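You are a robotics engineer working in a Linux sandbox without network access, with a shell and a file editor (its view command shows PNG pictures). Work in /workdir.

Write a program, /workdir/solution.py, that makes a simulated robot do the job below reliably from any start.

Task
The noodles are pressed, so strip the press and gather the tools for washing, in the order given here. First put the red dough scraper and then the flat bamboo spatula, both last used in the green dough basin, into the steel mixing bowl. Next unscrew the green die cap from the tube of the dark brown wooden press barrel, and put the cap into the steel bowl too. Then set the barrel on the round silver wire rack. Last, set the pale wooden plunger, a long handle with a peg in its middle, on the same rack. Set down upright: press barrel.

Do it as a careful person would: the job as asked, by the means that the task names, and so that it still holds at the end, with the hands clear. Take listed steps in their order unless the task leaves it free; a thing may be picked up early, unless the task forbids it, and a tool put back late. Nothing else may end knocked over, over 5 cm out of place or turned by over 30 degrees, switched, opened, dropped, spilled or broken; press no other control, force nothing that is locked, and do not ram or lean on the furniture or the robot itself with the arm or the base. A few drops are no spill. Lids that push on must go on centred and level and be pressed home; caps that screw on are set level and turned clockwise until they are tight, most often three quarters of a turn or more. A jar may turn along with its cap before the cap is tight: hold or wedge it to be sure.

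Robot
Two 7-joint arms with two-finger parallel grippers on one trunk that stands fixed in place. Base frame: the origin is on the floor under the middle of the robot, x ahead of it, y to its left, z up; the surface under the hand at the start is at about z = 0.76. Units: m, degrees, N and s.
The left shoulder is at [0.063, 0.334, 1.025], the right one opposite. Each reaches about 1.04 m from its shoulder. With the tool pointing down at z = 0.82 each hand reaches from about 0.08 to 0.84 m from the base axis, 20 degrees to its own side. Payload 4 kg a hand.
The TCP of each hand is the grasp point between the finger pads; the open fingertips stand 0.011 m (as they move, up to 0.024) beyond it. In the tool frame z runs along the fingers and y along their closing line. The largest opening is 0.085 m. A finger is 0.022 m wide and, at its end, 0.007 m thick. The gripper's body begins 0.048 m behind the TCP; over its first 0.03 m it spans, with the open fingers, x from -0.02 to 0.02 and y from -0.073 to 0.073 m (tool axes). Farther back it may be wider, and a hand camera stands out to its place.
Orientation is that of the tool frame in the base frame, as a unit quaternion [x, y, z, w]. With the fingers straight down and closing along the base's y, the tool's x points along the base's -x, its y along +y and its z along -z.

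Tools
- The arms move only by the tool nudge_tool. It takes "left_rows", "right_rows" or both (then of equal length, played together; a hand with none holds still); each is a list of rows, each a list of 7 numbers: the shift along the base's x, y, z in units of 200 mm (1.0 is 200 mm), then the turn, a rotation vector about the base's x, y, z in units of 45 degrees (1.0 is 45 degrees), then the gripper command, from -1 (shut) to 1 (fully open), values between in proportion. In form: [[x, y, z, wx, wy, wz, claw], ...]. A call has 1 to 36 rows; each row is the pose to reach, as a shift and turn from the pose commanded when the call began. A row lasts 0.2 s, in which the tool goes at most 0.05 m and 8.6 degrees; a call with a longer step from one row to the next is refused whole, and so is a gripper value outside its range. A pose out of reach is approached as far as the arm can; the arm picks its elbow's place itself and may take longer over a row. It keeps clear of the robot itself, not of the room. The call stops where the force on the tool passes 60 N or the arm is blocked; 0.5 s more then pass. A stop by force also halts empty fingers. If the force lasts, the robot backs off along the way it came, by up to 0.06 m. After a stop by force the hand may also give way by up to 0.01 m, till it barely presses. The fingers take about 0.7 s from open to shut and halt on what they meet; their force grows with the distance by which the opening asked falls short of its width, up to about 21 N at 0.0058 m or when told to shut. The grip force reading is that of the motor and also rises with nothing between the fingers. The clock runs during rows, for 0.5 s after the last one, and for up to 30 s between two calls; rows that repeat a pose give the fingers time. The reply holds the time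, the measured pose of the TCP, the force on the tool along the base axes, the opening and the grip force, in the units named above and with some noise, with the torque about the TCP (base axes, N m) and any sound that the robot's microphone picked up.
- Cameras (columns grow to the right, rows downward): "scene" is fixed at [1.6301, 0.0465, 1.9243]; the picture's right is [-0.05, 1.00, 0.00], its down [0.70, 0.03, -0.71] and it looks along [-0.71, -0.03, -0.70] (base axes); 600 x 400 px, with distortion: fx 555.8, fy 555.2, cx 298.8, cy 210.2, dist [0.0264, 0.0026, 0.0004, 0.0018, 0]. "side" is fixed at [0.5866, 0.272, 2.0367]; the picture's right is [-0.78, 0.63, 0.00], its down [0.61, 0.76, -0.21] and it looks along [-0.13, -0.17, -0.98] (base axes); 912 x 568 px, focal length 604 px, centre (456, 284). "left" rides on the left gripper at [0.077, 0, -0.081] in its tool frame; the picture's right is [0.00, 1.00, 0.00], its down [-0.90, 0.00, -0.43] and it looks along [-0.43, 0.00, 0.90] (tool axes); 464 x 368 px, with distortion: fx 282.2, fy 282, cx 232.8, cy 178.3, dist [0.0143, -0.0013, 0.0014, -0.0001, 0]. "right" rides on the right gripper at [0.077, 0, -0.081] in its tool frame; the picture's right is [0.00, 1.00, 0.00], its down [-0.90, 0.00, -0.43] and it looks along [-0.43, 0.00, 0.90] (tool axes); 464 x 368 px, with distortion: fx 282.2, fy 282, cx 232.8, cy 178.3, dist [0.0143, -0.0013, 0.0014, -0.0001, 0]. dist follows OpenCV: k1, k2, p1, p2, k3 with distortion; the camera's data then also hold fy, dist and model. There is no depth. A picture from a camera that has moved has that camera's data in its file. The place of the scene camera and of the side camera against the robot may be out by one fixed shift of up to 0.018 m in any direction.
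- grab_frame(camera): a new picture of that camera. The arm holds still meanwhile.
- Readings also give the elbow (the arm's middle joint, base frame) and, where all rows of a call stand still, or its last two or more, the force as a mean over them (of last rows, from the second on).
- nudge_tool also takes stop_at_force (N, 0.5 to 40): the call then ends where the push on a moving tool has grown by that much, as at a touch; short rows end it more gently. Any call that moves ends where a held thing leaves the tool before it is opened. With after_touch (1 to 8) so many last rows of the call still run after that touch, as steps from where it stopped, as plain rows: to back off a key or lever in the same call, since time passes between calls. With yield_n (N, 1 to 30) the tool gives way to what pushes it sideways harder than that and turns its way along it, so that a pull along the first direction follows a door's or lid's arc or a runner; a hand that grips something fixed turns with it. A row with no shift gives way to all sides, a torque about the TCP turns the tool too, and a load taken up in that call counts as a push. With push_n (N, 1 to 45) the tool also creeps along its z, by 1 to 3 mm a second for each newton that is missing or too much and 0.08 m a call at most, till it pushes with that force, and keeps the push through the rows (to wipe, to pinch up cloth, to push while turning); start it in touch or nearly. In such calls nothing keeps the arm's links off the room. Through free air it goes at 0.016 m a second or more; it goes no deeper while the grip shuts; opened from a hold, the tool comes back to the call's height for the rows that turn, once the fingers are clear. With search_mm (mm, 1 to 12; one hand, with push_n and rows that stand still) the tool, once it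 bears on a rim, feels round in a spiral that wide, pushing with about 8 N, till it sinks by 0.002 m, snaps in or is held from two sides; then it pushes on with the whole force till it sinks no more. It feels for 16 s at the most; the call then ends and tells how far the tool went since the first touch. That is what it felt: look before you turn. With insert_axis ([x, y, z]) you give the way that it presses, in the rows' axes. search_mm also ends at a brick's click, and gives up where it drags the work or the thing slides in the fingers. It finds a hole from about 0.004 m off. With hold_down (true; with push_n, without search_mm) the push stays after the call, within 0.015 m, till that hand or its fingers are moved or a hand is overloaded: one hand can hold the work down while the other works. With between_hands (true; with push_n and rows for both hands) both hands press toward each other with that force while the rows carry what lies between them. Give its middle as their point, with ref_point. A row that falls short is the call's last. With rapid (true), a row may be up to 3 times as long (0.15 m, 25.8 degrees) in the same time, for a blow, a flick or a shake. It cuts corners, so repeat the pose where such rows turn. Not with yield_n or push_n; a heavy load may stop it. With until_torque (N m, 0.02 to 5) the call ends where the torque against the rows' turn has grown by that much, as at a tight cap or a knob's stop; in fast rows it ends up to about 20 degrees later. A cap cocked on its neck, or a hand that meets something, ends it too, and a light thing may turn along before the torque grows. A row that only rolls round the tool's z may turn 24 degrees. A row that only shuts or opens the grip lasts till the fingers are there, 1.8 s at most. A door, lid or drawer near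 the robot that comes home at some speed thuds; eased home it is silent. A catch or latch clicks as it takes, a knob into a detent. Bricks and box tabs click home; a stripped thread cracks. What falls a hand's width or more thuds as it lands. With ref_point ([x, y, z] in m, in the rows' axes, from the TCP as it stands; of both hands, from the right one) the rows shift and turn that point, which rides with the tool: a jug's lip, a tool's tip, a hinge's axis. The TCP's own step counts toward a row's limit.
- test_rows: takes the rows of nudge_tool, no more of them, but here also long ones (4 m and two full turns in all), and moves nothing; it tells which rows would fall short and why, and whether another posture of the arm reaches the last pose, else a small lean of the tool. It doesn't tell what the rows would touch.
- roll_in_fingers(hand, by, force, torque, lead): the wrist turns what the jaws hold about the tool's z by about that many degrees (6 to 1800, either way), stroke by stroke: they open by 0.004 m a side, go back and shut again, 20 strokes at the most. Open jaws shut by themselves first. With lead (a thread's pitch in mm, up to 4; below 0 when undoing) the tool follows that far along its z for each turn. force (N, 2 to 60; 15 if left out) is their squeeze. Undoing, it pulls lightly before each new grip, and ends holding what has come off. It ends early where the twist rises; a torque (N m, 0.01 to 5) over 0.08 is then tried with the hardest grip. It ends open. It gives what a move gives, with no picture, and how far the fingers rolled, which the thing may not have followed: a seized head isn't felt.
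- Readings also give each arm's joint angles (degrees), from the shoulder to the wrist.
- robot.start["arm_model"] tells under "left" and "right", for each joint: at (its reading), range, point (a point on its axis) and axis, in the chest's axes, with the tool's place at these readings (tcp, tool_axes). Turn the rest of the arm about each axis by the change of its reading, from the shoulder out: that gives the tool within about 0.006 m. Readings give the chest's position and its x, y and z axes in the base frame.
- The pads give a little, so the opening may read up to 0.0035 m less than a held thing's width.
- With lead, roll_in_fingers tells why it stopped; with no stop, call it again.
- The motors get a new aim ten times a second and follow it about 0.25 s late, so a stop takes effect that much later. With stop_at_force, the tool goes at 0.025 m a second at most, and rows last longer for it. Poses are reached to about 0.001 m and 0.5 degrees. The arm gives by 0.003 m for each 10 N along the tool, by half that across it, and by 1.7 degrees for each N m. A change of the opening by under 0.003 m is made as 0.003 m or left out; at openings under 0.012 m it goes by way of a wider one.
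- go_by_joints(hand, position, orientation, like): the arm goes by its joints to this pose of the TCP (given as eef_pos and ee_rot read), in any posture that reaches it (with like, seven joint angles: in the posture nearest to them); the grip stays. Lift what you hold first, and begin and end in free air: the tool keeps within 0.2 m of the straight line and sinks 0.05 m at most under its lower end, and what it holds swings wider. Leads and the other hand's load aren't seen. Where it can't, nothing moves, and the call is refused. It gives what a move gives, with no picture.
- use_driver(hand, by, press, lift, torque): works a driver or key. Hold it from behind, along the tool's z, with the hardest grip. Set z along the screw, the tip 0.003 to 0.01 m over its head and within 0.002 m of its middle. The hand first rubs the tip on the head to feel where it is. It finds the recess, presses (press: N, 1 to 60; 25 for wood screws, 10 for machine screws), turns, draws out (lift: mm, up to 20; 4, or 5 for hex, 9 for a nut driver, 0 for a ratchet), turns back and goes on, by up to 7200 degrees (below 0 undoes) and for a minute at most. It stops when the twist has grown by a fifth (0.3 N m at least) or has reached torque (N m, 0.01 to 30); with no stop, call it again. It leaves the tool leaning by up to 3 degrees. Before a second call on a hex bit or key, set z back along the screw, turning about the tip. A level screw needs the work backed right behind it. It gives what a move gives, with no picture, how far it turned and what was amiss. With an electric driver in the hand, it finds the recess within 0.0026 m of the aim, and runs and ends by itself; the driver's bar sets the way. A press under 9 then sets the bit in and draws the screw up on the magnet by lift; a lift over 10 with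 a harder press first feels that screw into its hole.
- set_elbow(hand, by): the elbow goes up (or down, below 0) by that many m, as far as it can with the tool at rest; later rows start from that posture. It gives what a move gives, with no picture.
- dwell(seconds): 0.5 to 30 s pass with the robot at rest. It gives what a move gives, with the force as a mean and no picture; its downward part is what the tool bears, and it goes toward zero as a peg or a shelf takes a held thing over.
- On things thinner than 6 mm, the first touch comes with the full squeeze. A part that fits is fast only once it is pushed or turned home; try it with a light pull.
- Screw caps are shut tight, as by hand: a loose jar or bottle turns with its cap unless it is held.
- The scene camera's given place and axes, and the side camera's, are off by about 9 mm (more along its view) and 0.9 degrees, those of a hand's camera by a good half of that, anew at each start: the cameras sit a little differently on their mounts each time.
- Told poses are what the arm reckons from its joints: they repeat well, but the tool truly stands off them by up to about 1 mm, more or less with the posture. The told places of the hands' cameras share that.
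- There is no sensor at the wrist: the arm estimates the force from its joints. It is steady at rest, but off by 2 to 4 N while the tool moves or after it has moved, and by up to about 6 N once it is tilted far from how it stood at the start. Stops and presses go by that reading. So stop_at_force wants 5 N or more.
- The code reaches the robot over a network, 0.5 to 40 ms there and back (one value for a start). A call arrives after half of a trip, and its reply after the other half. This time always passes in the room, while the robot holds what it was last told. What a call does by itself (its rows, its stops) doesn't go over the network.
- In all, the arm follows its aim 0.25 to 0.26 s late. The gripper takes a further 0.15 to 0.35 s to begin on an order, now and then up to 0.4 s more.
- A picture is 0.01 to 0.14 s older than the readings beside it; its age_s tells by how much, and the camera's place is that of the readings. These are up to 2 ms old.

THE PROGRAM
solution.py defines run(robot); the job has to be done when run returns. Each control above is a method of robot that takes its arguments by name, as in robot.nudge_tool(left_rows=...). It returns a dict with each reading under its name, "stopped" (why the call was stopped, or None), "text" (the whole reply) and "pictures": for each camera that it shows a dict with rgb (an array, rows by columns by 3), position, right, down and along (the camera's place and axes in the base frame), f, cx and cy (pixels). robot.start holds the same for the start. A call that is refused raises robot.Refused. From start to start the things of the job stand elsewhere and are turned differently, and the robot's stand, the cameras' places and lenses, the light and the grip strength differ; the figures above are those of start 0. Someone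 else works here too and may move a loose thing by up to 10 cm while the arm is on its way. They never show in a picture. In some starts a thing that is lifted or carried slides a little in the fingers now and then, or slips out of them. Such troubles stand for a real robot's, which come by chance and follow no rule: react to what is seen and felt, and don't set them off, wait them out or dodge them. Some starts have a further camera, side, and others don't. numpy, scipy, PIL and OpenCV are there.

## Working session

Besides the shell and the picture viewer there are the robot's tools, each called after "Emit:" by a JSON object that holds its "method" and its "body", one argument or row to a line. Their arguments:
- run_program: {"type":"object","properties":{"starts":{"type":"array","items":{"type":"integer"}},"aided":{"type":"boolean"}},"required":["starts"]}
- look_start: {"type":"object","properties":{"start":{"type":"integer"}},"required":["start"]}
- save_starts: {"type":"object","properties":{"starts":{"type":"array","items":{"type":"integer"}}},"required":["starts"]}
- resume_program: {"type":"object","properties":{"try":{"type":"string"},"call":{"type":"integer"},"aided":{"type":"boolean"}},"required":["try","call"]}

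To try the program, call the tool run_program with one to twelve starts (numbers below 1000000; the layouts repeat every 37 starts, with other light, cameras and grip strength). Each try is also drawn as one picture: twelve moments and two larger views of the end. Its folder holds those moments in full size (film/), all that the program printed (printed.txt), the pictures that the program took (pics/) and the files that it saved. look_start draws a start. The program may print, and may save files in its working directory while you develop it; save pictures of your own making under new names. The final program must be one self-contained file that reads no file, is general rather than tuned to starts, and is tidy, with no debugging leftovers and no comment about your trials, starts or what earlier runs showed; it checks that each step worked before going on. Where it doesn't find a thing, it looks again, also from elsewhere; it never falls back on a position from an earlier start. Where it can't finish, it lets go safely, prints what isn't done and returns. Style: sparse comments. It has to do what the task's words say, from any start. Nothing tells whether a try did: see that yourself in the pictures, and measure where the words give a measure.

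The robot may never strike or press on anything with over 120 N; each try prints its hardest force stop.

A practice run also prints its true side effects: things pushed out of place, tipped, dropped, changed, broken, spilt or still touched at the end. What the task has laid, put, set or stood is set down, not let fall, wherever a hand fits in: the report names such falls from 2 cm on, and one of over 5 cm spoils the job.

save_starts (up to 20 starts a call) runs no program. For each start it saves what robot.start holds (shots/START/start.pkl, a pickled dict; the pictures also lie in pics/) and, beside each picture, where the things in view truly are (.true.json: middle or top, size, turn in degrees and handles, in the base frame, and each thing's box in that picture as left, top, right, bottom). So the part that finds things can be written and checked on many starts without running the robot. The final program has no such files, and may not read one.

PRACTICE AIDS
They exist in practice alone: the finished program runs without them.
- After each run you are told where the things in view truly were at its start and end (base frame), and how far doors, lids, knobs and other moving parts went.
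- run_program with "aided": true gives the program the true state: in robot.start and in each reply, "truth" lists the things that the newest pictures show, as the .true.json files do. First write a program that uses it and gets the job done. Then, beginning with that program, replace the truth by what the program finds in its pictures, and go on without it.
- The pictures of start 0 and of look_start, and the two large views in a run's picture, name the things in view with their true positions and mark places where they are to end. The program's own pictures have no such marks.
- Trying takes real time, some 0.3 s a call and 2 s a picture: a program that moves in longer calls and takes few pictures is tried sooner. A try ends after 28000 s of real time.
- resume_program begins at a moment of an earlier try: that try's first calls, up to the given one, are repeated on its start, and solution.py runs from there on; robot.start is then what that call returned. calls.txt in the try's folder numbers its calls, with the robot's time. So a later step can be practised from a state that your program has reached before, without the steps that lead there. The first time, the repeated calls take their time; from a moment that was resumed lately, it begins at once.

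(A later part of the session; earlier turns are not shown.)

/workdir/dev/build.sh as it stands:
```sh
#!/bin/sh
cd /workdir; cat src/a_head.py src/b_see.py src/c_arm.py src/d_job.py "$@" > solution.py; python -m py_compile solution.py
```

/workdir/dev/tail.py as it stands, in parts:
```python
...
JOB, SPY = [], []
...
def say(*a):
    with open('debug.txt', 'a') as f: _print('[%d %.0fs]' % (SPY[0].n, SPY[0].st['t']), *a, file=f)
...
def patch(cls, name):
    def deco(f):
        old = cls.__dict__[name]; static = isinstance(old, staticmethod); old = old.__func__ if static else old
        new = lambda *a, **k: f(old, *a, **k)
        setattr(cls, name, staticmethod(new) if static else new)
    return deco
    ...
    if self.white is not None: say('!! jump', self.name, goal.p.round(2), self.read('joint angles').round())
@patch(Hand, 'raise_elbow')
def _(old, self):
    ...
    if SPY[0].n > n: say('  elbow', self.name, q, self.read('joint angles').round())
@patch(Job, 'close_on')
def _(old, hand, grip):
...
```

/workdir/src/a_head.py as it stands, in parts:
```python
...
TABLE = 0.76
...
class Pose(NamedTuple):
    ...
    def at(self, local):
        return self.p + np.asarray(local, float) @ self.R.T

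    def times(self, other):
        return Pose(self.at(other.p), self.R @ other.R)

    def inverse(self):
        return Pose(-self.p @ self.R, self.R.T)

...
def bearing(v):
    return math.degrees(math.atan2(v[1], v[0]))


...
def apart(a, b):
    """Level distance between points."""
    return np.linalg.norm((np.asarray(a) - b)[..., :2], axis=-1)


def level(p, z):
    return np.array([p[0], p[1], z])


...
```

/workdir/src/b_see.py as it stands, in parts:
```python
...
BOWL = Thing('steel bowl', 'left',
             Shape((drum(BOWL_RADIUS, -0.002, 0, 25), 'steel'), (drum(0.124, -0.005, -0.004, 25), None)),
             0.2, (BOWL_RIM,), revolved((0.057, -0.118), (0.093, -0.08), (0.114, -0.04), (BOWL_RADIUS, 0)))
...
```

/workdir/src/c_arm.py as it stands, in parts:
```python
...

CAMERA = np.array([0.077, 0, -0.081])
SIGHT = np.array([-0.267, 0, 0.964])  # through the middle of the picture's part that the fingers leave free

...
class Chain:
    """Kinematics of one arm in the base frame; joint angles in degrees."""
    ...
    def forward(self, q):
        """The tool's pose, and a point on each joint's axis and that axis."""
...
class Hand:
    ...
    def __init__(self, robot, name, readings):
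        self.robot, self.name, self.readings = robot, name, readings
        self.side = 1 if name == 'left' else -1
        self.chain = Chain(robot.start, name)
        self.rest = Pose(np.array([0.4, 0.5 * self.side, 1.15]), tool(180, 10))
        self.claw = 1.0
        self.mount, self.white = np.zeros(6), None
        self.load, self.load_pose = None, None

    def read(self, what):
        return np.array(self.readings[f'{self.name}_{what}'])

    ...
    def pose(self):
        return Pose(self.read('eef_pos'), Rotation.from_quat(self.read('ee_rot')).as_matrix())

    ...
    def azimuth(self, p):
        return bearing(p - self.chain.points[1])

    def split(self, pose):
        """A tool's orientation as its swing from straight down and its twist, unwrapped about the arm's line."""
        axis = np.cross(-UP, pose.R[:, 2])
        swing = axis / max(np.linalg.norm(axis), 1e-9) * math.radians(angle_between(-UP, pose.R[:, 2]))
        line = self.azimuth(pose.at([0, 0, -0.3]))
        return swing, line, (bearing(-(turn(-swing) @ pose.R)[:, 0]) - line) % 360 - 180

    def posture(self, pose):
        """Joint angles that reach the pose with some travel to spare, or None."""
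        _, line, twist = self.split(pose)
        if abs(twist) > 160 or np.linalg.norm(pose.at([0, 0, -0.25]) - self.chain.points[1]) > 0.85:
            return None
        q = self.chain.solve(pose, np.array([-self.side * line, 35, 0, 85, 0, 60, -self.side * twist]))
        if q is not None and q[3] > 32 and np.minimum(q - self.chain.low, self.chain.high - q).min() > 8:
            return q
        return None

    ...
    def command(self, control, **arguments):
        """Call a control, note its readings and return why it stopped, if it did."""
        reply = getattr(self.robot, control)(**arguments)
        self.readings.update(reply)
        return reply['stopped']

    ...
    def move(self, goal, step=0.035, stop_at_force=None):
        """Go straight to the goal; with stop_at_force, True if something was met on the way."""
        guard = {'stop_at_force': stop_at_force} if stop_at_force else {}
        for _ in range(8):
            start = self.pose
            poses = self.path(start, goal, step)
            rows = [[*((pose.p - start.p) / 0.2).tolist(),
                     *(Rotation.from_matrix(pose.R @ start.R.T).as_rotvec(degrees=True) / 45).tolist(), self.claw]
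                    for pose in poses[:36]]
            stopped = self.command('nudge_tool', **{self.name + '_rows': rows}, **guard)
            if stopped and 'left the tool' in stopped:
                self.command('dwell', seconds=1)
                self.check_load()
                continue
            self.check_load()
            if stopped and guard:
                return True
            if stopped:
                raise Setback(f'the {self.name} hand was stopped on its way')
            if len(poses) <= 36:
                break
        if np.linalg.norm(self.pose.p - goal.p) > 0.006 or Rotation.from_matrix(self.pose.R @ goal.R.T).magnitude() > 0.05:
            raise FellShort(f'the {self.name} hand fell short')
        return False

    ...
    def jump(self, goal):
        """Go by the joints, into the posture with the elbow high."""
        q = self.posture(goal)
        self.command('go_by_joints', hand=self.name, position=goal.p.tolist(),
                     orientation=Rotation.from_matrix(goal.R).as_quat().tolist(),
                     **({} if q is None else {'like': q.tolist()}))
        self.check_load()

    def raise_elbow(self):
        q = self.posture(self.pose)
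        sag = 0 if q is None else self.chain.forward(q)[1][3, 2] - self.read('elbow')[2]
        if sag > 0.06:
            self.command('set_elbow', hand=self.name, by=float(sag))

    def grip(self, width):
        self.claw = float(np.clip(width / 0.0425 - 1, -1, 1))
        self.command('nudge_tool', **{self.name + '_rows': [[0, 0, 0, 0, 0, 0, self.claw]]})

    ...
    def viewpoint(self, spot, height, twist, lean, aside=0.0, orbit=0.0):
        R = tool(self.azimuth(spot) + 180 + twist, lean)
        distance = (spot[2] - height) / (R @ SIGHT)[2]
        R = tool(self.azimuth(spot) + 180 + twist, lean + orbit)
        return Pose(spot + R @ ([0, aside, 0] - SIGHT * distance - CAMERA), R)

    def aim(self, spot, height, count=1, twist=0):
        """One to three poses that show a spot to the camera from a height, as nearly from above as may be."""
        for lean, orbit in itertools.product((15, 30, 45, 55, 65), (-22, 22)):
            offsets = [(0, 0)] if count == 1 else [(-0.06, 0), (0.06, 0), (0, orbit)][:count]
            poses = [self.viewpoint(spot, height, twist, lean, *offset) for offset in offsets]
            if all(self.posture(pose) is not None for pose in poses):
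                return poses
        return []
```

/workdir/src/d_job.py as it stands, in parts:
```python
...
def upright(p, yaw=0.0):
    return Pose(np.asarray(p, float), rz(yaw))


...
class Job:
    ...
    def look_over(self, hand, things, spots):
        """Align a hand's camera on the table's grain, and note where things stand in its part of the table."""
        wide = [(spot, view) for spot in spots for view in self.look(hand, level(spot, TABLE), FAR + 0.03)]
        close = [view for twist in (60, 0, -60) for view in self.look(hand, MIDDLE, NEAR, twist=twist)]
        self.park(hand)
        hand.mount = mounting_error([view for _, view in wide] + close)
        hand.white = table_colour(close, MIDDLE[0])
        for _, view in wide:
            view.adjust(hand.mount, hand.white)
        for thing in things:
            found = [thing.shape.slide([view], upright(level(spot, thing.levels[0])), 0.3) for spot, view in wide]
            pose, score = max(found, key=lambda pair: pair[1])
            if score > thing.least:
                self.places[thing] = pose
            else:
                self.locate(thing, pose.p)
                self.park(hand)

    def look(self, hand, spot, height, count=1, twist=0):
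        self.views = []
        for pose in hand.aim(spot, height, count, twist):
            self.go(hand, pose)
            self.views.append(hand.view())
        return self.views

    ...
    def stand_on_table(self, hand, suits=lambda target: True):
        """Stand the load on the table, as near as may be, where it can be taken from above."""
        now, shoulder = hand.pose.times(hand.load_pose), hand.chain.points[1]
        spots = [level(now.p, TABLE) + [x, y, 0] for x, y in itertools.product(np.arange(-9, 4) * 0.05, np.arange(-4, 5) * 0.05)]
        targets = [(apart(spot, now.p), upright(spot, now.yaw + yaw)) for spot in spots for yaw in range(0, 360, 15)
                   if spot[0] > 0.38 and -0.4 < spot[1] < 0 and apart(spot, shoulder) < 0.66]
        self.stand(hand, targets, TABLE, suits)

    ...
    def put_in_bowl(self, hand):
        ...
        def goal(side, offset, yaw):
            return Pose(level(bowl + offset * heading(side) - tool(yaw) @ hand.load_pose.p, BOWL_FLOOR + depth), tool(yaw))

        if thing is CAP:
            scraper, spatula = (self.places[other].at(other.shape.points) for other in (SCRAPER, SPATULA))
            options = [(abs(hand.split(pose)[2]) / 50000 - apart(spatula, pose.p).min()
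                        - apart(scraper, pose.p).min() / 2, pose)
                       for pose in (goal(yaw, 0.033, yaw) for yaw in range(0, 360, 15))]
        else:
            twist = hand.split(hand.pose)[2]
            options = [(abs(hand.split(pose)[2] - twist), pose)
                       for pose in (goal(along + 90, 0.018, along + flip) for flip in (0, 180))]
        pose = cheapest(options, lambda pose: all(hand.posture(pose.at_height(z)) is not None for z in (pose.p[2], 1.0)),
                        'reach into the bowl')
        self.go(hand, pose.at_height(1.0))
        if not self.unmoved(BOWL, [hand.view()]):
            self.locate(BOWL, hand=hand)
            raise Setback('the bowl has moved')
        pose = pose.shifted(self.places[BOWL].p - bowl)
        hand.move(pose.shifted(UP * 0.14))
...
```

```bash
cd /workdir; cat runs/010_start32/debug.txt; for s in 11 14 26 34 35; do echo == $s; grep -E '!!|>>|FAILED|moved|elbow|NO TOUCH|spatula|survey' runs/010_start$s/debug.txt | cut -c1-150; done
```

```text
[28 50s] survey dough basin at [0.556 0.493 0.911] yaw -6 tilt 0 | err [6 0 0]
[28 50s] survey steel bowl at [0.541 0.15  0.885] yaw 90 tilt 0 | err [1 0 0]
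[28 50s] survey rack at [ 0.688 -0.412  0.81 ] yaw 115 tilt 0 | err [-1  0  0]
[28 50s] survey barrel at [ 0.599 -0.131  0.76 ] yaw -180 tilt 0 | err [-1 -1  0] yaw 0
[28 50s] survey plunger at [ 0.996 -0.03   0.76 ] yaw -167 tilt 0 | err [0 0 0] yaw -0
[32 57s] see scraper q 0.55 at [0.631 0.538 0.862] yaw -143 tilt 2 | err [1 0 2] yaw -1
[38 63s] see scraper q 0.61 at [0.631 0.538 0.861] yaw -143 tilt 3 | err [1 0 1] yaw -1
[42 68s]   check scraper q 0.64 diff 1  err [1 0 1] yaw -1
[45 74s]   shut left z 0.8740 slant 0 w 0.0216 [-31  50 -24  65  20  69 -30]
[51 86s]   touch z 0.7927 goal 0.7975 F [-1.5 -1.2  1.9] w 0.0213
[52 87s] ~ moved scraper [0.523, 0.159, 0.78] 88.0 -> [0.523, 0.162, 0.773] 88.0 32
[60 95s] see scraper q 0.64 at [0.523 0.161 0.772] yaw 86 tilt 30 | err [ 0 -1 -1] yaw -2 tilt 32
[64 100s] see spatula q 0.43 at [0.456 0.46  0.844] yaw 99 tilt 10 | err [ -1  -1 -11] yaw 0 tilt 6
[70 105s] see spatula q 0.47 at [0.458 0.462 0.854] yaw 99 tilt 161 | err [ 1  1 -1] yaw -0 tilt 6
[74 110s]   check spatula q 0.45 diff 1  err [ 1  0 -1] yaw -0 tilt 6
[76 114s]   touch z 0.8730 goal 0.8695 F [0.5 0.7 4.2] w 0.0400
[78 116s]   shut left z 0.8750 slant 0 w 0.0207 [-27  28 -12 106   7  47 -87]
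[86 128s]   touch z 0.8267 goal 0.7937 F [-1.   0.   2.4] w 0.0207
[87 129s] ~ moved spatula [0.523, 0.15, 0.807] 87.0 -> [0.527, 0.15, 0.805] 87.0 10
[95 138s] see spatula q 0.55 at [0.528 0.149 0.806] yaw 86 tilt 6 | err [ 1 -1  1] yaw -1 tilt 10
[100 148s] see barrel q 0.53 at [ 0.599 -0.132  0.76 ] yaw -180 tilt 0 | err [-1 -2  0] yaw 0
[106 162s]   check barrel q 0.54 diff 3  err [ 2 -1  0] yaw 0
[108 167s]   shut left z 0.7881 slant 25 w 0.0288 [ 33  61 -48  84  79  63  72]
[114 201s] ~ moved cap [0.6, -0.131, 0.851] 0.0 -> [0.6, -0.131, 0.86] 10.0 0
[128 234s]   touch z 0.8298 goal 0.7890 F [ 0.  -0.6 -0.6] w 0.0437
[129 235s] ~ moved scraper [0.523, 0.162, 0.773] 88.0 -> [0.523, 0.154, 0.779] 88.0 0
[129 235s] ~ moved cap [0.513, 0.134, 0.821] -176.0 -> [0.494, 0.129, 0.79] -102.0 102
[137 242s] see die cap q 0.45 at [0.494 0.129 0.789] yaw -81 tilt 103 | err [ 0  0 -1] tilt 102
[139 247s] see rack q 0.52 at [ 0.689 -0.413  0.81 ] yaw 17 tilt 0 | err [ 0 -1  0]
[143 253s] see barrel q 0.54 at [ 0.598 -0.132  0.76 ] yaw -179 tilt 0 | err [-2 -1  0] yaw 1
[147 259s]   check barrel q 0.45 diff 1  err [-2  0  0] yaw 0
[150 264s]   shut right z 0.8508 slant 0 w 0.0381 [ 22  46   4  74  -4  60 -17]
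[154 271s]   touch z 0.9011 goal 0.9008 F [0.  1.  1.7] w 0.0381
[161 279s] see barrel q 0.66 at [ 0.637 -0.433  0.81 ] yaw 108 tilt 0 | err [-1 -1  0] yaw 0
[163 282s] see rack q 0.48 at [ 0.689 -0.413  0.81 ] yaw 153 tilt 0 | err [ 0 -1  0]
[168 289s] see plunger q 0.51 at [ 0.994 -0.031  0.76 ] yaw -167 tilt 0 | err [-2 -1  0] yaw 0
[172 295s]   check plunger q 0.30 diff 3  err [-4 -2  0] yaw -1
[175 300s]   shut right z 0.8590 slant 66 w 0.0283 [24 76 14 42 -7 -2 -8]
[178 307s] !! jump right [ 0.63 -0.04  1.05] [ 21.  22.  -6. 117.   3. -24.  -0.]
[180 310s]   touch z 0.8632 goal 0.8590 F [0.5 1.8 2.2] w 0.0280
[185 318s] see rack q 0.47 at [ 0.689 -0.413  0.81 ] yaw -162 tilt 0 | err [ 0 -1  0]
[190 325s] see plunger q 0.42 at [ 0.644 -0.034  0.76 ] yaw 22 tilt 0 | err [ 0 -2  0] yaw 0
[194 329s]   check plunger q 0.51 diff 0  err [-1 -2  0] yaw 0
[197 335s]   shut right z 0.8652 slant 15 w 0.0283 [  8  52 -40  74  42  53 -32]
[201 343s]   touch z 0.9153 goal 0.9152 F [-0.6  0.2  0.7] w 0.0283
[209 351s] see plunger q 0.67 at [ 0.741 -0.396  0.81 ] yaw -72 tilt 0 | err [-1 -1  0] yaw 0
[209 351s] >> All done.
[210 355s] >> calls 210 end; cpu 28 s
== 11
[29 53s] survey dough basin at [0.35  0.441 0.911] yaw 55 tilt 0 | err [ 0 -2  0]
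[29 53s] survey steel bowl at [0.309 0.091 0.885] yaw -65 tilt 0 | err [ 0 -2  0]
[29 53s] survey rack at [ 0.518 -0.491  0.81 ] yaw 125 tilt 0 | err [ 2 -1  0]
[29 53s] survey barrel at [ 0.539 -0.042  0.76 ] yaw 98 tilt 0 | err [0 0 0] yaw 1
[29 53s] survey plunger at [ 0.966 -0.081  0.76 ] yaw 87 tilt 0 | err [2 1 0] yaw 0
[53 87s] ~ moved scraper [0.291, 0.095, 0.78] 84.0 -> [0.292, 0.101, 0.773] 83.0 32
[63 102s]   elbow left [-113.   39. -139.   96.   37.  102.  -39.] [-159.   22. -143.   96.   14.   86.   -3.]
[66 103s] see spatula q 0.42 at [0.262 0.41  0.87 ] yaw 96 tilt 20 | err [ 5 -1 15] yaw -3 tilt 7
[68 107s]   elbow left [-148.   44. -147.  130.   29.   76.  -29.] [-168.   37. -149.  130.   21.   69.   -9.]
[73 110s] see spatula q 0.49 at [0.258 0.411 0.854] yaw 99 tilt 165 | err [ 1  0 -1] yaw -0 tilt 7
[76 118s]   elbow left [-114.   38. -105.  123.   23.   68.   77.] [-124.    8.  -85.  123.   -6.   64.  123.]
[78 119s]   check spatula q 0.53 diff 1  err [ 0 -1 -1] yaw 0 tilt 7
[88 135s] ~ moved bowl [0.309, 0.093, 0.822] 180.0 -> [0.308, 0.087, 0.824] 178.0 2
[91 138s] ~ moved spatula [0.292, 0.094, 0.81] 83.0 -> [0.297, 0.096, 0.805] 85.0 21
[99 146s] see spatula q 0.47 at [0.299 0.094 0.808] yaw 85 tilt 134 | err [ 2 -2  3] yaw -0 tilt 21
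[109 167s]   elbow left [-124.  -52.  -94.   91.  -75.   97.  -66.] [-151.  -28. -156.   92.  -41.   62.  -86.]
[119 207s] ~ moved cap [0.539, -0.042, 0.851] -83.0 -> [0.539, -0.043, 0.859] -72.0 0
[131 241s] ~ moved scraper [0.291, 0.095, 0.773] 82.0 -> [0.282, 0.093, 0.772] 83.0 32
[131 241s] ~ moved spatula [0.297, 0.096, 0.805] 85.0 -> [0.305, 0.094, 0.804] 91.0 6
[132 242s] ~ moved cap [0.339, 0.079, 0.774] -122.0 -> [0.339, 0.078, 0.77] -122.0 0
[192 343s]   elbow right [ -6.  60. -66.  49.  41.  84.  50.] [  7.  48. -18.  50.  -1.  78.  69.]
[209 366s] >> All done.
[210 369s] >> calls 210 end; cpu 28 s
== 14
[28 53s] survey dough basin at [0.398 0.496 0.911] yaw -87 tilt 0 | err [-2  3  0]
[28 53s] survey steel bowl at [0.389 0.15  0.885] yaw -28 tilt 0 | err [-1  0  0]
[28 53s] survey rack at [ 0.596 -0.456  0.81 ] yaw 1 tilt 0 | err [-1  0  0]
[28 53s] survey barrel at [ 0.621 -0.036  0.76 ] yaw -79 tilt 0 | err [ 0 -2  0] yaw 0
[28 53s] survey plunger at [0.927 0.023 0.76 ] yaw 80 tilt 0 | err [0 0 0] yaw 0
[52 89s] ~ moved scraper [0.37, 0.149, 0.779] 89.0 -> [0.37, 0.155, 0.773] 88.0 32
[64 105s] see spatula q 0.37 at [0.309 0.461 0.868] yaw 96 tilt 17 | err [ 2  0 13] yaw -3 tilt 7
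[70 110s] see spatula q 0.48 at [0.305 0.462 0.854] yaw 99 tilt 164 | err [-2  1 -1] yaw 0 tilt 7
[74 115s]   check spatula q 0.46 diff 1  err [-2  2 -1] yaw -0 tilt 7
[78 122s] ~ moved spatula [0.306, 0.461, 0.855] 99.0 -> [0.305, 0.462, 0.867] 99.0 90
[95 143s] see spatula q 0.31 at [0.371 0.161 0.814] yaw -92 tilt 83 | err [-1 13  4] yaw 0 tilt 85
[114 222s] ~ moved cap [0.621, -0.034, 0.851] 101.0 -> [0.621, -0.034, 0.861] -79.0 0
[203 367s] >> All done.
[204 370s] >> calls 204 end; cpu 27 s
== 26
[28 51s] survey dough basin at [0.352 0.546 0.911] yaw -78 tilt 0 | err [2 3 0]
[28 51s] survey steel bowl at [0.341 0.2   0.885] yaw -0 tilt 0 | err [1 0 0]
[28 51s] survey rack at [ 0.538 -0.412  0.81 ] yaw 90 tilt 0 | err [0 0 0]
[28 51s] survey barrel at [ 0.524 -0.117  0.76 ] yaw -178 tilt 0 | err [1 0 0] yaw 1
[28 51s] survey plunger at [ 0.956 -0.069  0.76 ] yaw 126 tilt 0 | err [2 0 0] yaw 0
[52 86s] ~ moved scraper [0.323, 0.198, 0.779] 88.0 -> [0.323, 0.205, 0.773] 88.0 32
[58 94s]   elbow left [-40. -35. -42. 124. -31.  72.  35.] [ 11. -19. -22. 124.  -7.  59.  -3.]
[65 104s] see spatula q 0.38 at [0.26  0.511 0.864] yaw 97 tilt 9 | err [3 0 9] yaw -2 tilt 7
[71 109s] see spatula q 0.47 at [0.258 0.511 0.853] yaw 99 tilt 12 | err [ 1  0 -2] yaw -0 tilt 7
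[75 114s]   check spatula q 0.48 diff 1  err [ 1  0 -2] yaw 0 tilt 7
[96 143s] see spatula q 0.49 at [0.325 0.199 0.807] yaw 87 tilt 15 | err [0 0 1] yaw -1 tilt 11
[115 205s] ~ moved cap [0.523, -0.117, 0.851] -178.0 -> [0.523, -0.118, 0.859] -159.0 0
[127 241s] ~ moved spatula [0.325, 0.199, 0.806] 88.0 -> [0.343, 0.198, 0.803] 91.0 8
[196 345s]   elbow right [ 35.  49.  70.  81. -34.  72. -55.] [ 14.  36.  23.  80.   2.  65. -83.]
[206 356s] >> All done.
[207 359s] >> calls 207 end; cpu 27 s
== 34
[29 56s] survey dough basin at [0.352 0.34  0.911] yaw 48 tilt 0 | err [ 2 -3  0]
[29 56s] survey steel bowl at [ 0.342 -0.     0.885] yaw 144 tilt 0 | err [2 0 0]
[29 56s] survey rack at [ 0.447 -0.588  0.81 ] yaw -138 tilt 0 | err [4 0 0]
[29 56s] survey barrel at [ 0.401 -0.279  0.76 ] yaw -180 tilt 0 | err [1 1 0] yaw 0
[29 56s] survey plunger at [ 0.805 -0.253  0.76 ] yaw -14 tilt 0 | err [2 1 0] yaw -0
[53 92s] ~ moved scraper [0.323, 0.003, 0.779] 89.0 -> [0.324, 0.009, 0.773] 88.0 32
[65 105s] see spatula q 0.43 at [0.26  0.312 0.861] yaw 97 tilt 8 | err [3 1 6] yaw -2 tilt 7
[71 110s] see spatula q 0.47 at [0.259 0.313 0.852] yaw 99 tilt 164 | err [ 2  2 -3] yaw -0 tilt 7
[74 119s]   elbow left [ -79.  -35.  -89.  120.   -6.   70. -104.] [-110.  -11. -143.  120.   16.   72. -139.]
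[76 120s]   check spatula q 0.51 diff 2  err [ 0  1 -3] yaw -0 tilt 7
[89 139s] ~ moved scraper [0.324, 0.009, 0.773] 88.0 -> [0.321, 0.021, 0.773] 87.0 32
[89 139s] ~ moved bowl [0.34, 0.0, 0.822] -90.0 -> [0.337, 0.012, 0.822] -92.0 0
[90 140s] ~ moved spatula [0.322, 0.002, 0.807] 89.0 -> [0.326, 0.002, 0.805] 91.0 21
[98 150s] see spatula q 0.44 at [0.328 0.002 0.803] yaw 91 tilt 150 | err [ 2  0 -2] yaw -0 tilt 21
[135 235s] ~ moved cap [0.4, -0.277, 0.851] -30.0 -> [0.401, -0.277, 0.859] 20.0 1
[205 353s] >> All done.
[206 356s] >> calls 206 end; cpu 28 s
== 35
[28 50s] survey dough basin at [0.398 0.495 0.911] yaw -169 tilt 0 | err [-2  2  0]
[28 50s] survey steel bowl at [0.391 0.148 0.885] yaw -116 tilt 0 | err [ 1 -2  0]
[28 50s] survey rack at [ 0.436 -0.459  0.81 ] yaw -124 tilt 0 | err [-2 -2  0]
[28 50s] survey barrel at [ 0.526 -0.112  0.76 ] yaw -177 tilt 0 | err [-2  2  0] yaw -0
[28 50s] survey plunger at [0.756 0.027 0.76 ] yaw 96 tilt 0 | err [2 1 0] yaw -0
[52 86s] ~ moved scraper [0.372, 0.152, 0.779] 88.0 -> [0.372, 0.157, 0.773] 88.0 32
[64 100s] see spatula q 0.40 at [0.307 0.458 0.847] yaw 98 tilt 15 | err [ 0 -3 -8] yaw -1 tilt 7
[70 105s] see spatula q 0.49 at [0.307 0.462 0.852] yaw 99 tilt 8 | err [ 0  1 -3] yaw 0 tilt 7
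[74 110s]   check spatula q 0.48 diff 3  err [-2  2 -3] yaw 0 tilt 7
[91 137s]   elbow left [ -59.   40. -118.  117.   44.   74.  -41.] [ -97.   13. -122.  117.   11.   55.    2.]
[96 140s] see spatula q 0.55 at [0.375 0.148 0.803] yaw 89 tilt 5 | err [ 1 -1 -3] yaw 0 tilt 12
[115 200s] ~ moved cap [0.528, -0.114, 0.851] 3.0 -> [0.528, -0.114, 0.859] 22.0 0
[127 236s] ~ moved scraper [0.372, 0.157, 0.773] 89.0 -> [0.367, 0.154, 0.773] 92.0 32
[127 236s] ~ moved spatula [0.374, 0.149, 0.806] 89.0 -> [0.398, 0.15, 0.808] 96.0 55
[128 238s] ~ moved cap [0.42, 0.15, 0.778] -23.0 -> [0.419, 0.15, 0.77] -25.0 0
[129 238s] ~ moved spatula [0.397, 0.15, 0.808] 96.0 -> [0.388, 0.15, 0.804] 94.0 2
[185 323s] >> All done.
[186 325s] >> calls 186 end; cpu 25 s
```

View /workdir/runs/010_start32/film.png

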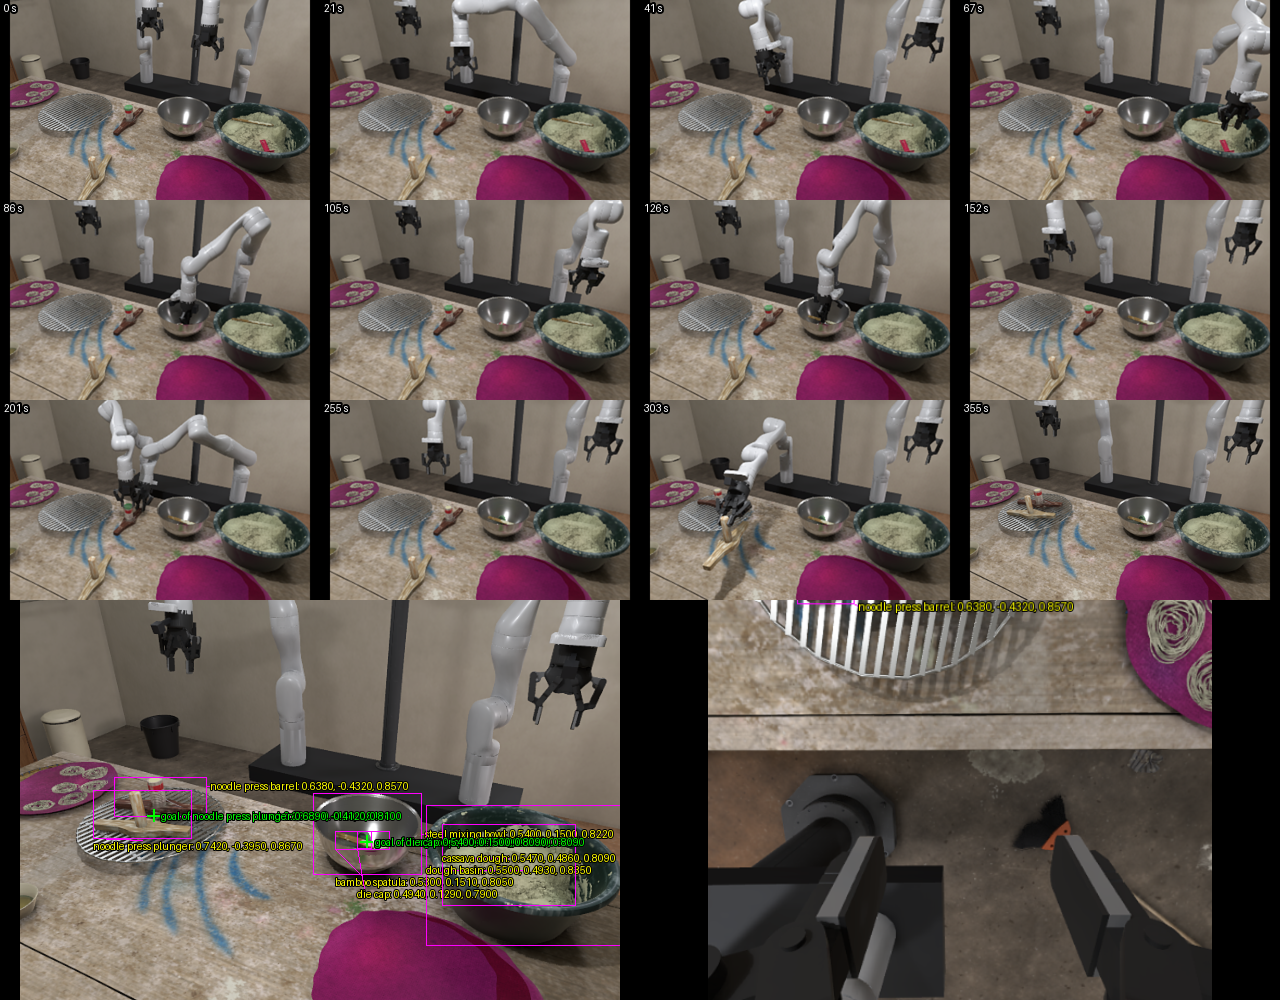

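```bash
cd /workdir; sed -n '175,184p' runs/010_start32/calls.txt | cut -c1-420; sed -n '18,34p' runs/010_start34/debug.txt | cut -c1-150; ls runs/010_start32; grep -h -A3 "plunger" runs/010_start{11,14,26,34,35}/debug.txt | grep -E "shut|plunger" | cut -c1-130
```

```text
175 300.1 s nudge_tool
176 300.9 s nudge_tool
177 302.5 s nudge_tool
178 306.8 s go_by_joints
179 308.3 s nudge_tool
180 310.4 s nudge_tool
181 311.6 s nudge_tool
182 312.5 s nudge_tool
183 313.6 s nudge_tool
184 317.6 s nudge_tool
[82 128s]   shut left z 0.8758 slant 30 w 0.0205 [-115  -23 -142  132   13   49 -136]
[89 139s] ~ moved scraper [0.324, 0.009, 0.773] 88.0 -> [0.321, 0.021, 0.773] 87.0 32
[89 139s] ~ moved bowl [0.34, 0.0, 0.822] -90.0 -> [0.337, 0.012, 0.822] -92.0 0
[89 139s]   touch z 0.8306 goal 0.8425 F [0.5 0.2 2.2] w 0.0205
[90 140s] ~ moved spatula [0.322, 0.002, 0.807] 89.0 -> [0.326, 0.002, 0.805] 91.0 21
[98 150s] see spatula q 0.44 at [0.328 0.002 0.803] yaw 91 tilt 150 | err [ 2  0 -2] yaw -0 tilt 21
[103 159s] see barrel q 0.51 at [ 0.402 -0.279  0.76 ] yaw -180 tilt 0 | err [2 1 0] yaw 0
[107 164s]   check barrel q 0.40 diff 2  err [3 2 0] yaw -0
[110 171s]   shut right z 0.8510 slant 0 w 0.0437 [  8  23   0 121   0  37  -8]
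[114 176s]   touch z 0.8512 goal 0.8510 F [ 0.4  0.2 -0.1] w 0.0437
[121 182s] see barrel q 0.55 at [ 0.402 -0.276  0.76 ] yaw 150 tilt 0 | err [2 2 0] yaw 0
[127 195s]   check barrel q 0.60 diff 2  err [3 2 0] yaw 0
[129 200s]   shut left z 0.7895 slant 25 w 0.0291 [ -92  -48 -155   95   -3   21  138]
[135 235s] ~ moved cap [0.4, -0.277, 0.851] -30.0 -> [0.401, -0.277, 0.859] 20.0 1
[147 272s]   touch z 0.7866 goal 0.7890 F [ 0.1 -0.7  0.6] w 0.0437
[156 283s] see die cap q 0.77 at [0.367 0.023 0.776] yaw 175 tilt 16 | err [1 2 1] tilt 13
[158 289s] see rack q 0.48 at [ 0.446 -0.588  0.81 ] yaw 62 tilt 0 | err [3 0 0]
cal.pkl
calls.txt
debug.txt
film
film.png
log.pkl
pics
printed.txt
solution.py
[29 53s] survey plunger at [ 0.966 -0.081  0.76 ] yaw 87 tilt 0 | err [2 1 0] yaw 0
[170 304s] see plunger q 0.71 at [ 0.964 -0.081  0.76 ] yaw 88 tilt 0 | err [0 1 0] yaw 1
[174 310s]   check plunger q 0.41 diff 3  err [-1 -2  0] yaw 0
[177 316s]   shut right z 0.8608 slant 54 w 0.0284 [  1  73 -31  43  18  15  16]
[189 335s] see plunger q 0.61 at [ 0.665 -0.083  0.76 ] yaw 88 tilt 0 | err [ 0 -1  0] yaw -0
[194 344s]   check plunger q 0.57 diff 1  err [1 0 0] yaw -0
[197 350s]   shut right z 0.8650 slant 15 w 0.0284 [  8  54 -16  59  -2  63  71]
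[209 366s] see plunger q 0.66 at [ 0.573 -0.497  0.81 ] yaw 83 tilt 0 | err [ 1 -1  0] yaw -0
[28 53s] survey plunger at [0.927 0.023 0.76 ] yaw 80 tilt 0 | err [0 0 0] yaw 0
[164 308s] see plunger q 0.66 at [0.926 0.023 0.76 ] yaw 80 tilt 0 | err [-1  0  0] yaw -0
[168 314s]   check plunger q 0.37 diff 4  err [-3 -2  0] yaw -1
[171 320s]   shut right z 0.8612 slant 54 w 0.0285 [  9  73 -28  43  10  16  22]
[184 340s] see plunger q 0.67 at [ 0.677 -0.127  0.76 ] yaw 95 tilt 0 | err [0 0 0] yaw -0
[188 346s]   check plunger q 0.51 diff 1  err [0 1 0] yaw -0
[191 351s]   shut right z 0.8662 slant 0 w 0.0285 [  1  64 -54  49  47  83  56]
[203 367s] see plunger q 0.71 at [ 0.651 -0.459  0.81 ] yaw 87 tilt 0 | err [0 0 0] yaw -0
[28 51s] survey plunger at [ 0.956 -0.069  0.76 ] yaw 126 tilt 0 | err [2 0 0] yaw 0
[166 298s] see plunger q 0.62 at [ 0.955 -0.069  0.76 ] yaw 126 tilt 0 | err [1 0 0] yaw -0
[170 305s]   check plunger q 0.41 diff 1  err [ 2 -1  0] yaw -0
[173 310s]   shut right z 0.8619 slant 54 w 0.0281 [ 36  78  46  33 -11  31 -44]
[186 328s] see plunger q 0.74 at [ 0.706 -0.219  0.76 ] yaw 126 tilt 0 | err [1 0 0] yaw 0
[190 334s]   check plunger q 0.66 diff 0  err [ 1 -1  0] yaw 0
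[193 340s]   shut right z 0.8661 slant 15 w 0.0283 [ 39  61  58  62 -38  69 -47]
[206 356s] see plunger q 0.73 at [ 0.594 -0.408  0.81 ] yaw 93 tilt 0 | err [1 0 0] yaw 0
[29 56s] survey plunger at [ 0.805 -0.253  0.76 ] yaw -14 tilt 0 | err [2 1 0] yaw -0
[186 328s] see plunger q 0.57 at [ 0.804 -0.253  0.76 ] yaw -14 tilt 0 | err [1 1 0] yaw -0
[190 333s]   check plunger q 0.61 diff 1  err [2 1 0] yaw -1
[193 339s]   shut right z 0.8660 slant 15 w 0.0285 [ 5 59 -3 45  4 61 -7]
[205 353s] see plunger q 0.67 at [ 0.5   -0.578  0.81 ] yaw -82 tilt 0 | err [2 0 0] yaw 0
[28 50s] survey plunger at [0.756 0.027 0.76 ] yaw 96 tilt 0 | err [2 1 0] yaw -0
[167 295s] see plunger q 0.47 at [0.756 0.027 0.76 ] yaw 96 tilt 0 | err [2 1 0] yaw -0
[171 301s]   check plunger q 0.52 diff 2  err [0 1 0] yaw -0
[174 306s]   shut right z 0.8645 slant 30 w 0.0285 [ 14  61 -14  48 -11  51  53]
[185 323s] see plunger q 0.69 at [ 0.491 -0.473  0.81 ] yaw 75 tilt 0 | err [1 0 0] yaw -0
```

```bash
cd /workdir; python - <<'EOF'
s=open('src/c_arm.py').read()
a=s.index("    def aim(self")
s=s[:a]+'''    def aim(self, spot, height, count, twists):
        """One to three poses that show a spot to the camera from a height, as nearly from above as may be."""
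        for lean, twist, orbit in itertools.product((15, 30, 45, 55, 65), twists, (-22, 22)):
            offsets = [(0, 0)] if count == 1 else [(-0.06, 0), (0.06, 0), (0, orbit)][:count]
            poses = [self.viewpoint(spot, height, twist, lean, *offset) for offset in offsets]
            if all(apart(pose.at(WRIST), self.shoulder) > 0.17 and self.posture(pose) is not None for pose in poses):
                return poses
        return []
'''
s=s.replace("CAMERA = np.array([0.077, 0, -0.081])\n","CAMERA, WRIST = np.array([0.077, 0, -0.081]), np.array([0, 0, -0.25])\n")
s=s.replace("pose.at([0, 0, -0.25]) - self.chain.points[1]","pose.at(WRIST) - self.shoulder").replace("bearing(p - self.chain.points[1])","bearing(p - self.shoulder)")
s=s.replace("        self.chain = Chain(robot.start, name)\n","        self.chain = Chain(robot.start, name)\n        self.shoulder = self.chain.points[1]\n")
a=s.index("    def raise_elbow"); b=s.index("    def grip(self")
s=s[:a]+'''    def straighten(self):
        """Take up the posture with the elbow high again if the arm has wandered far from it."""
        q = self.posture(self.pose)
        if q is None:
            return
        sag = self.chain.forward(q)[1][3, 2] - self.read('elbow')[2]
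        if abs(q[0] - self.read('joint angles')[0]) > 100 and self.pose.p[2] > 0.99:
            self.jump(self.pose)
        elif sag > 0.06:
            self.command('set_elbow', hand=self.name, by=float(sag))

'''+s[b:]
s=s.replace('''        if np.linalg.norm(self.pose.p - goal.p) > 0.006 or Rotation.from_matrix(self.pose.R @ goal.R.T).magnitude() > 0.05:
''','''        miss = goal.inverse().times(self.pose)
        if np.linalg.norm(miss.p) > 0.006 or Rotation.from_matrix(miss.R).magnitude() > 0.05:
''')
open('src/c_arm.py','w').write(s)
s=open('src/d_job.py').read()
s=s.replace("raise_elbow","straighten")
s=s.replace("def look(self, hand, spot, height, count=1, twist=0):","def look(self, hand, spot, height, count=1, twists=(0, 60, -60, 100, -100)):").replace("hand.aim(spot, height, count, twist)","hand.aim(spot, height, count, twists)").replace("twist=twist)","twists=[twist])")
s=s.replace("goal(along + 90, 0.018, along + flip)","goal(along - 90, 0.018, along + flip)")
s=s.replace("""        now, shoulder = hand.pose.times(hand.load_pose), hand.chain.points[1]
        spots = [level(now.p, TABLE) + [x, y, 0] for x, y in itertools.product(np.arange(-9, 4) * 0.05, np.arange(-4, 5) * 0.05)]
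        targets = [(apart(spot, now.p), upright(spot, now.yaw + yaw)) for spot in spots for yaw in range(0, 360, 15)
                   if spot[0] > 0.38 and -0.4 < spot[1] < 0 and apart(spot, shoulder) < 0.66]
""","""        now, bowl = hand.pose.times(hand.load_pose), self.places[BOWL].p
        spots = [level(now.p, TABLE) + [0.05 * i, 0.05 * j, 0] for i in range(-9, 7) for j in range(-6, 9)]
        targets = [(apart(spot, now.p), upright(spot, now.yaw + yaw)) for spot in spots for yaw in range(0, 360, 15)
                   if spot[0] > bowl[0] and -0.55 < spot[1] - bowl[1] < -0.12 and apart(spot, hand.shoulder) < 0.66]
""")
open('src/d_job.py','w').write(s)
s=open('dev/tail.py').read()
s=s.replace("raise_elbow","straighten")
s=s.replace('''@patch(Job, 'close_on')''','''@patch(Hand, 'move')
def _(old, self, goal, *a, **k):
    p0 = self.pose.p
    try: return old(self, goal, *a, **k)
    except FellShort:
        m = goal.inverse().times(self.pose)
        say('!! short', self.name, p0.round(3), '->', goal.p.round(3), 'miss', ((self.pose.p - goal.p) * 1000).round(), '%.1f deg' % np.degrees(Rotation.from_matrix(m.R).magnitude()), self.read('joint angles').round(), [l[:200] for l in SPY[0].st['text'].split('\\n') if 'short' in l or 'reach' in l])
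        raise
@patch(Job, 'close_on')''')
open('dev/tail.py','w').write(s)
EOF
dev/build.sh dev/tail.py
```

```text
(no output)
```

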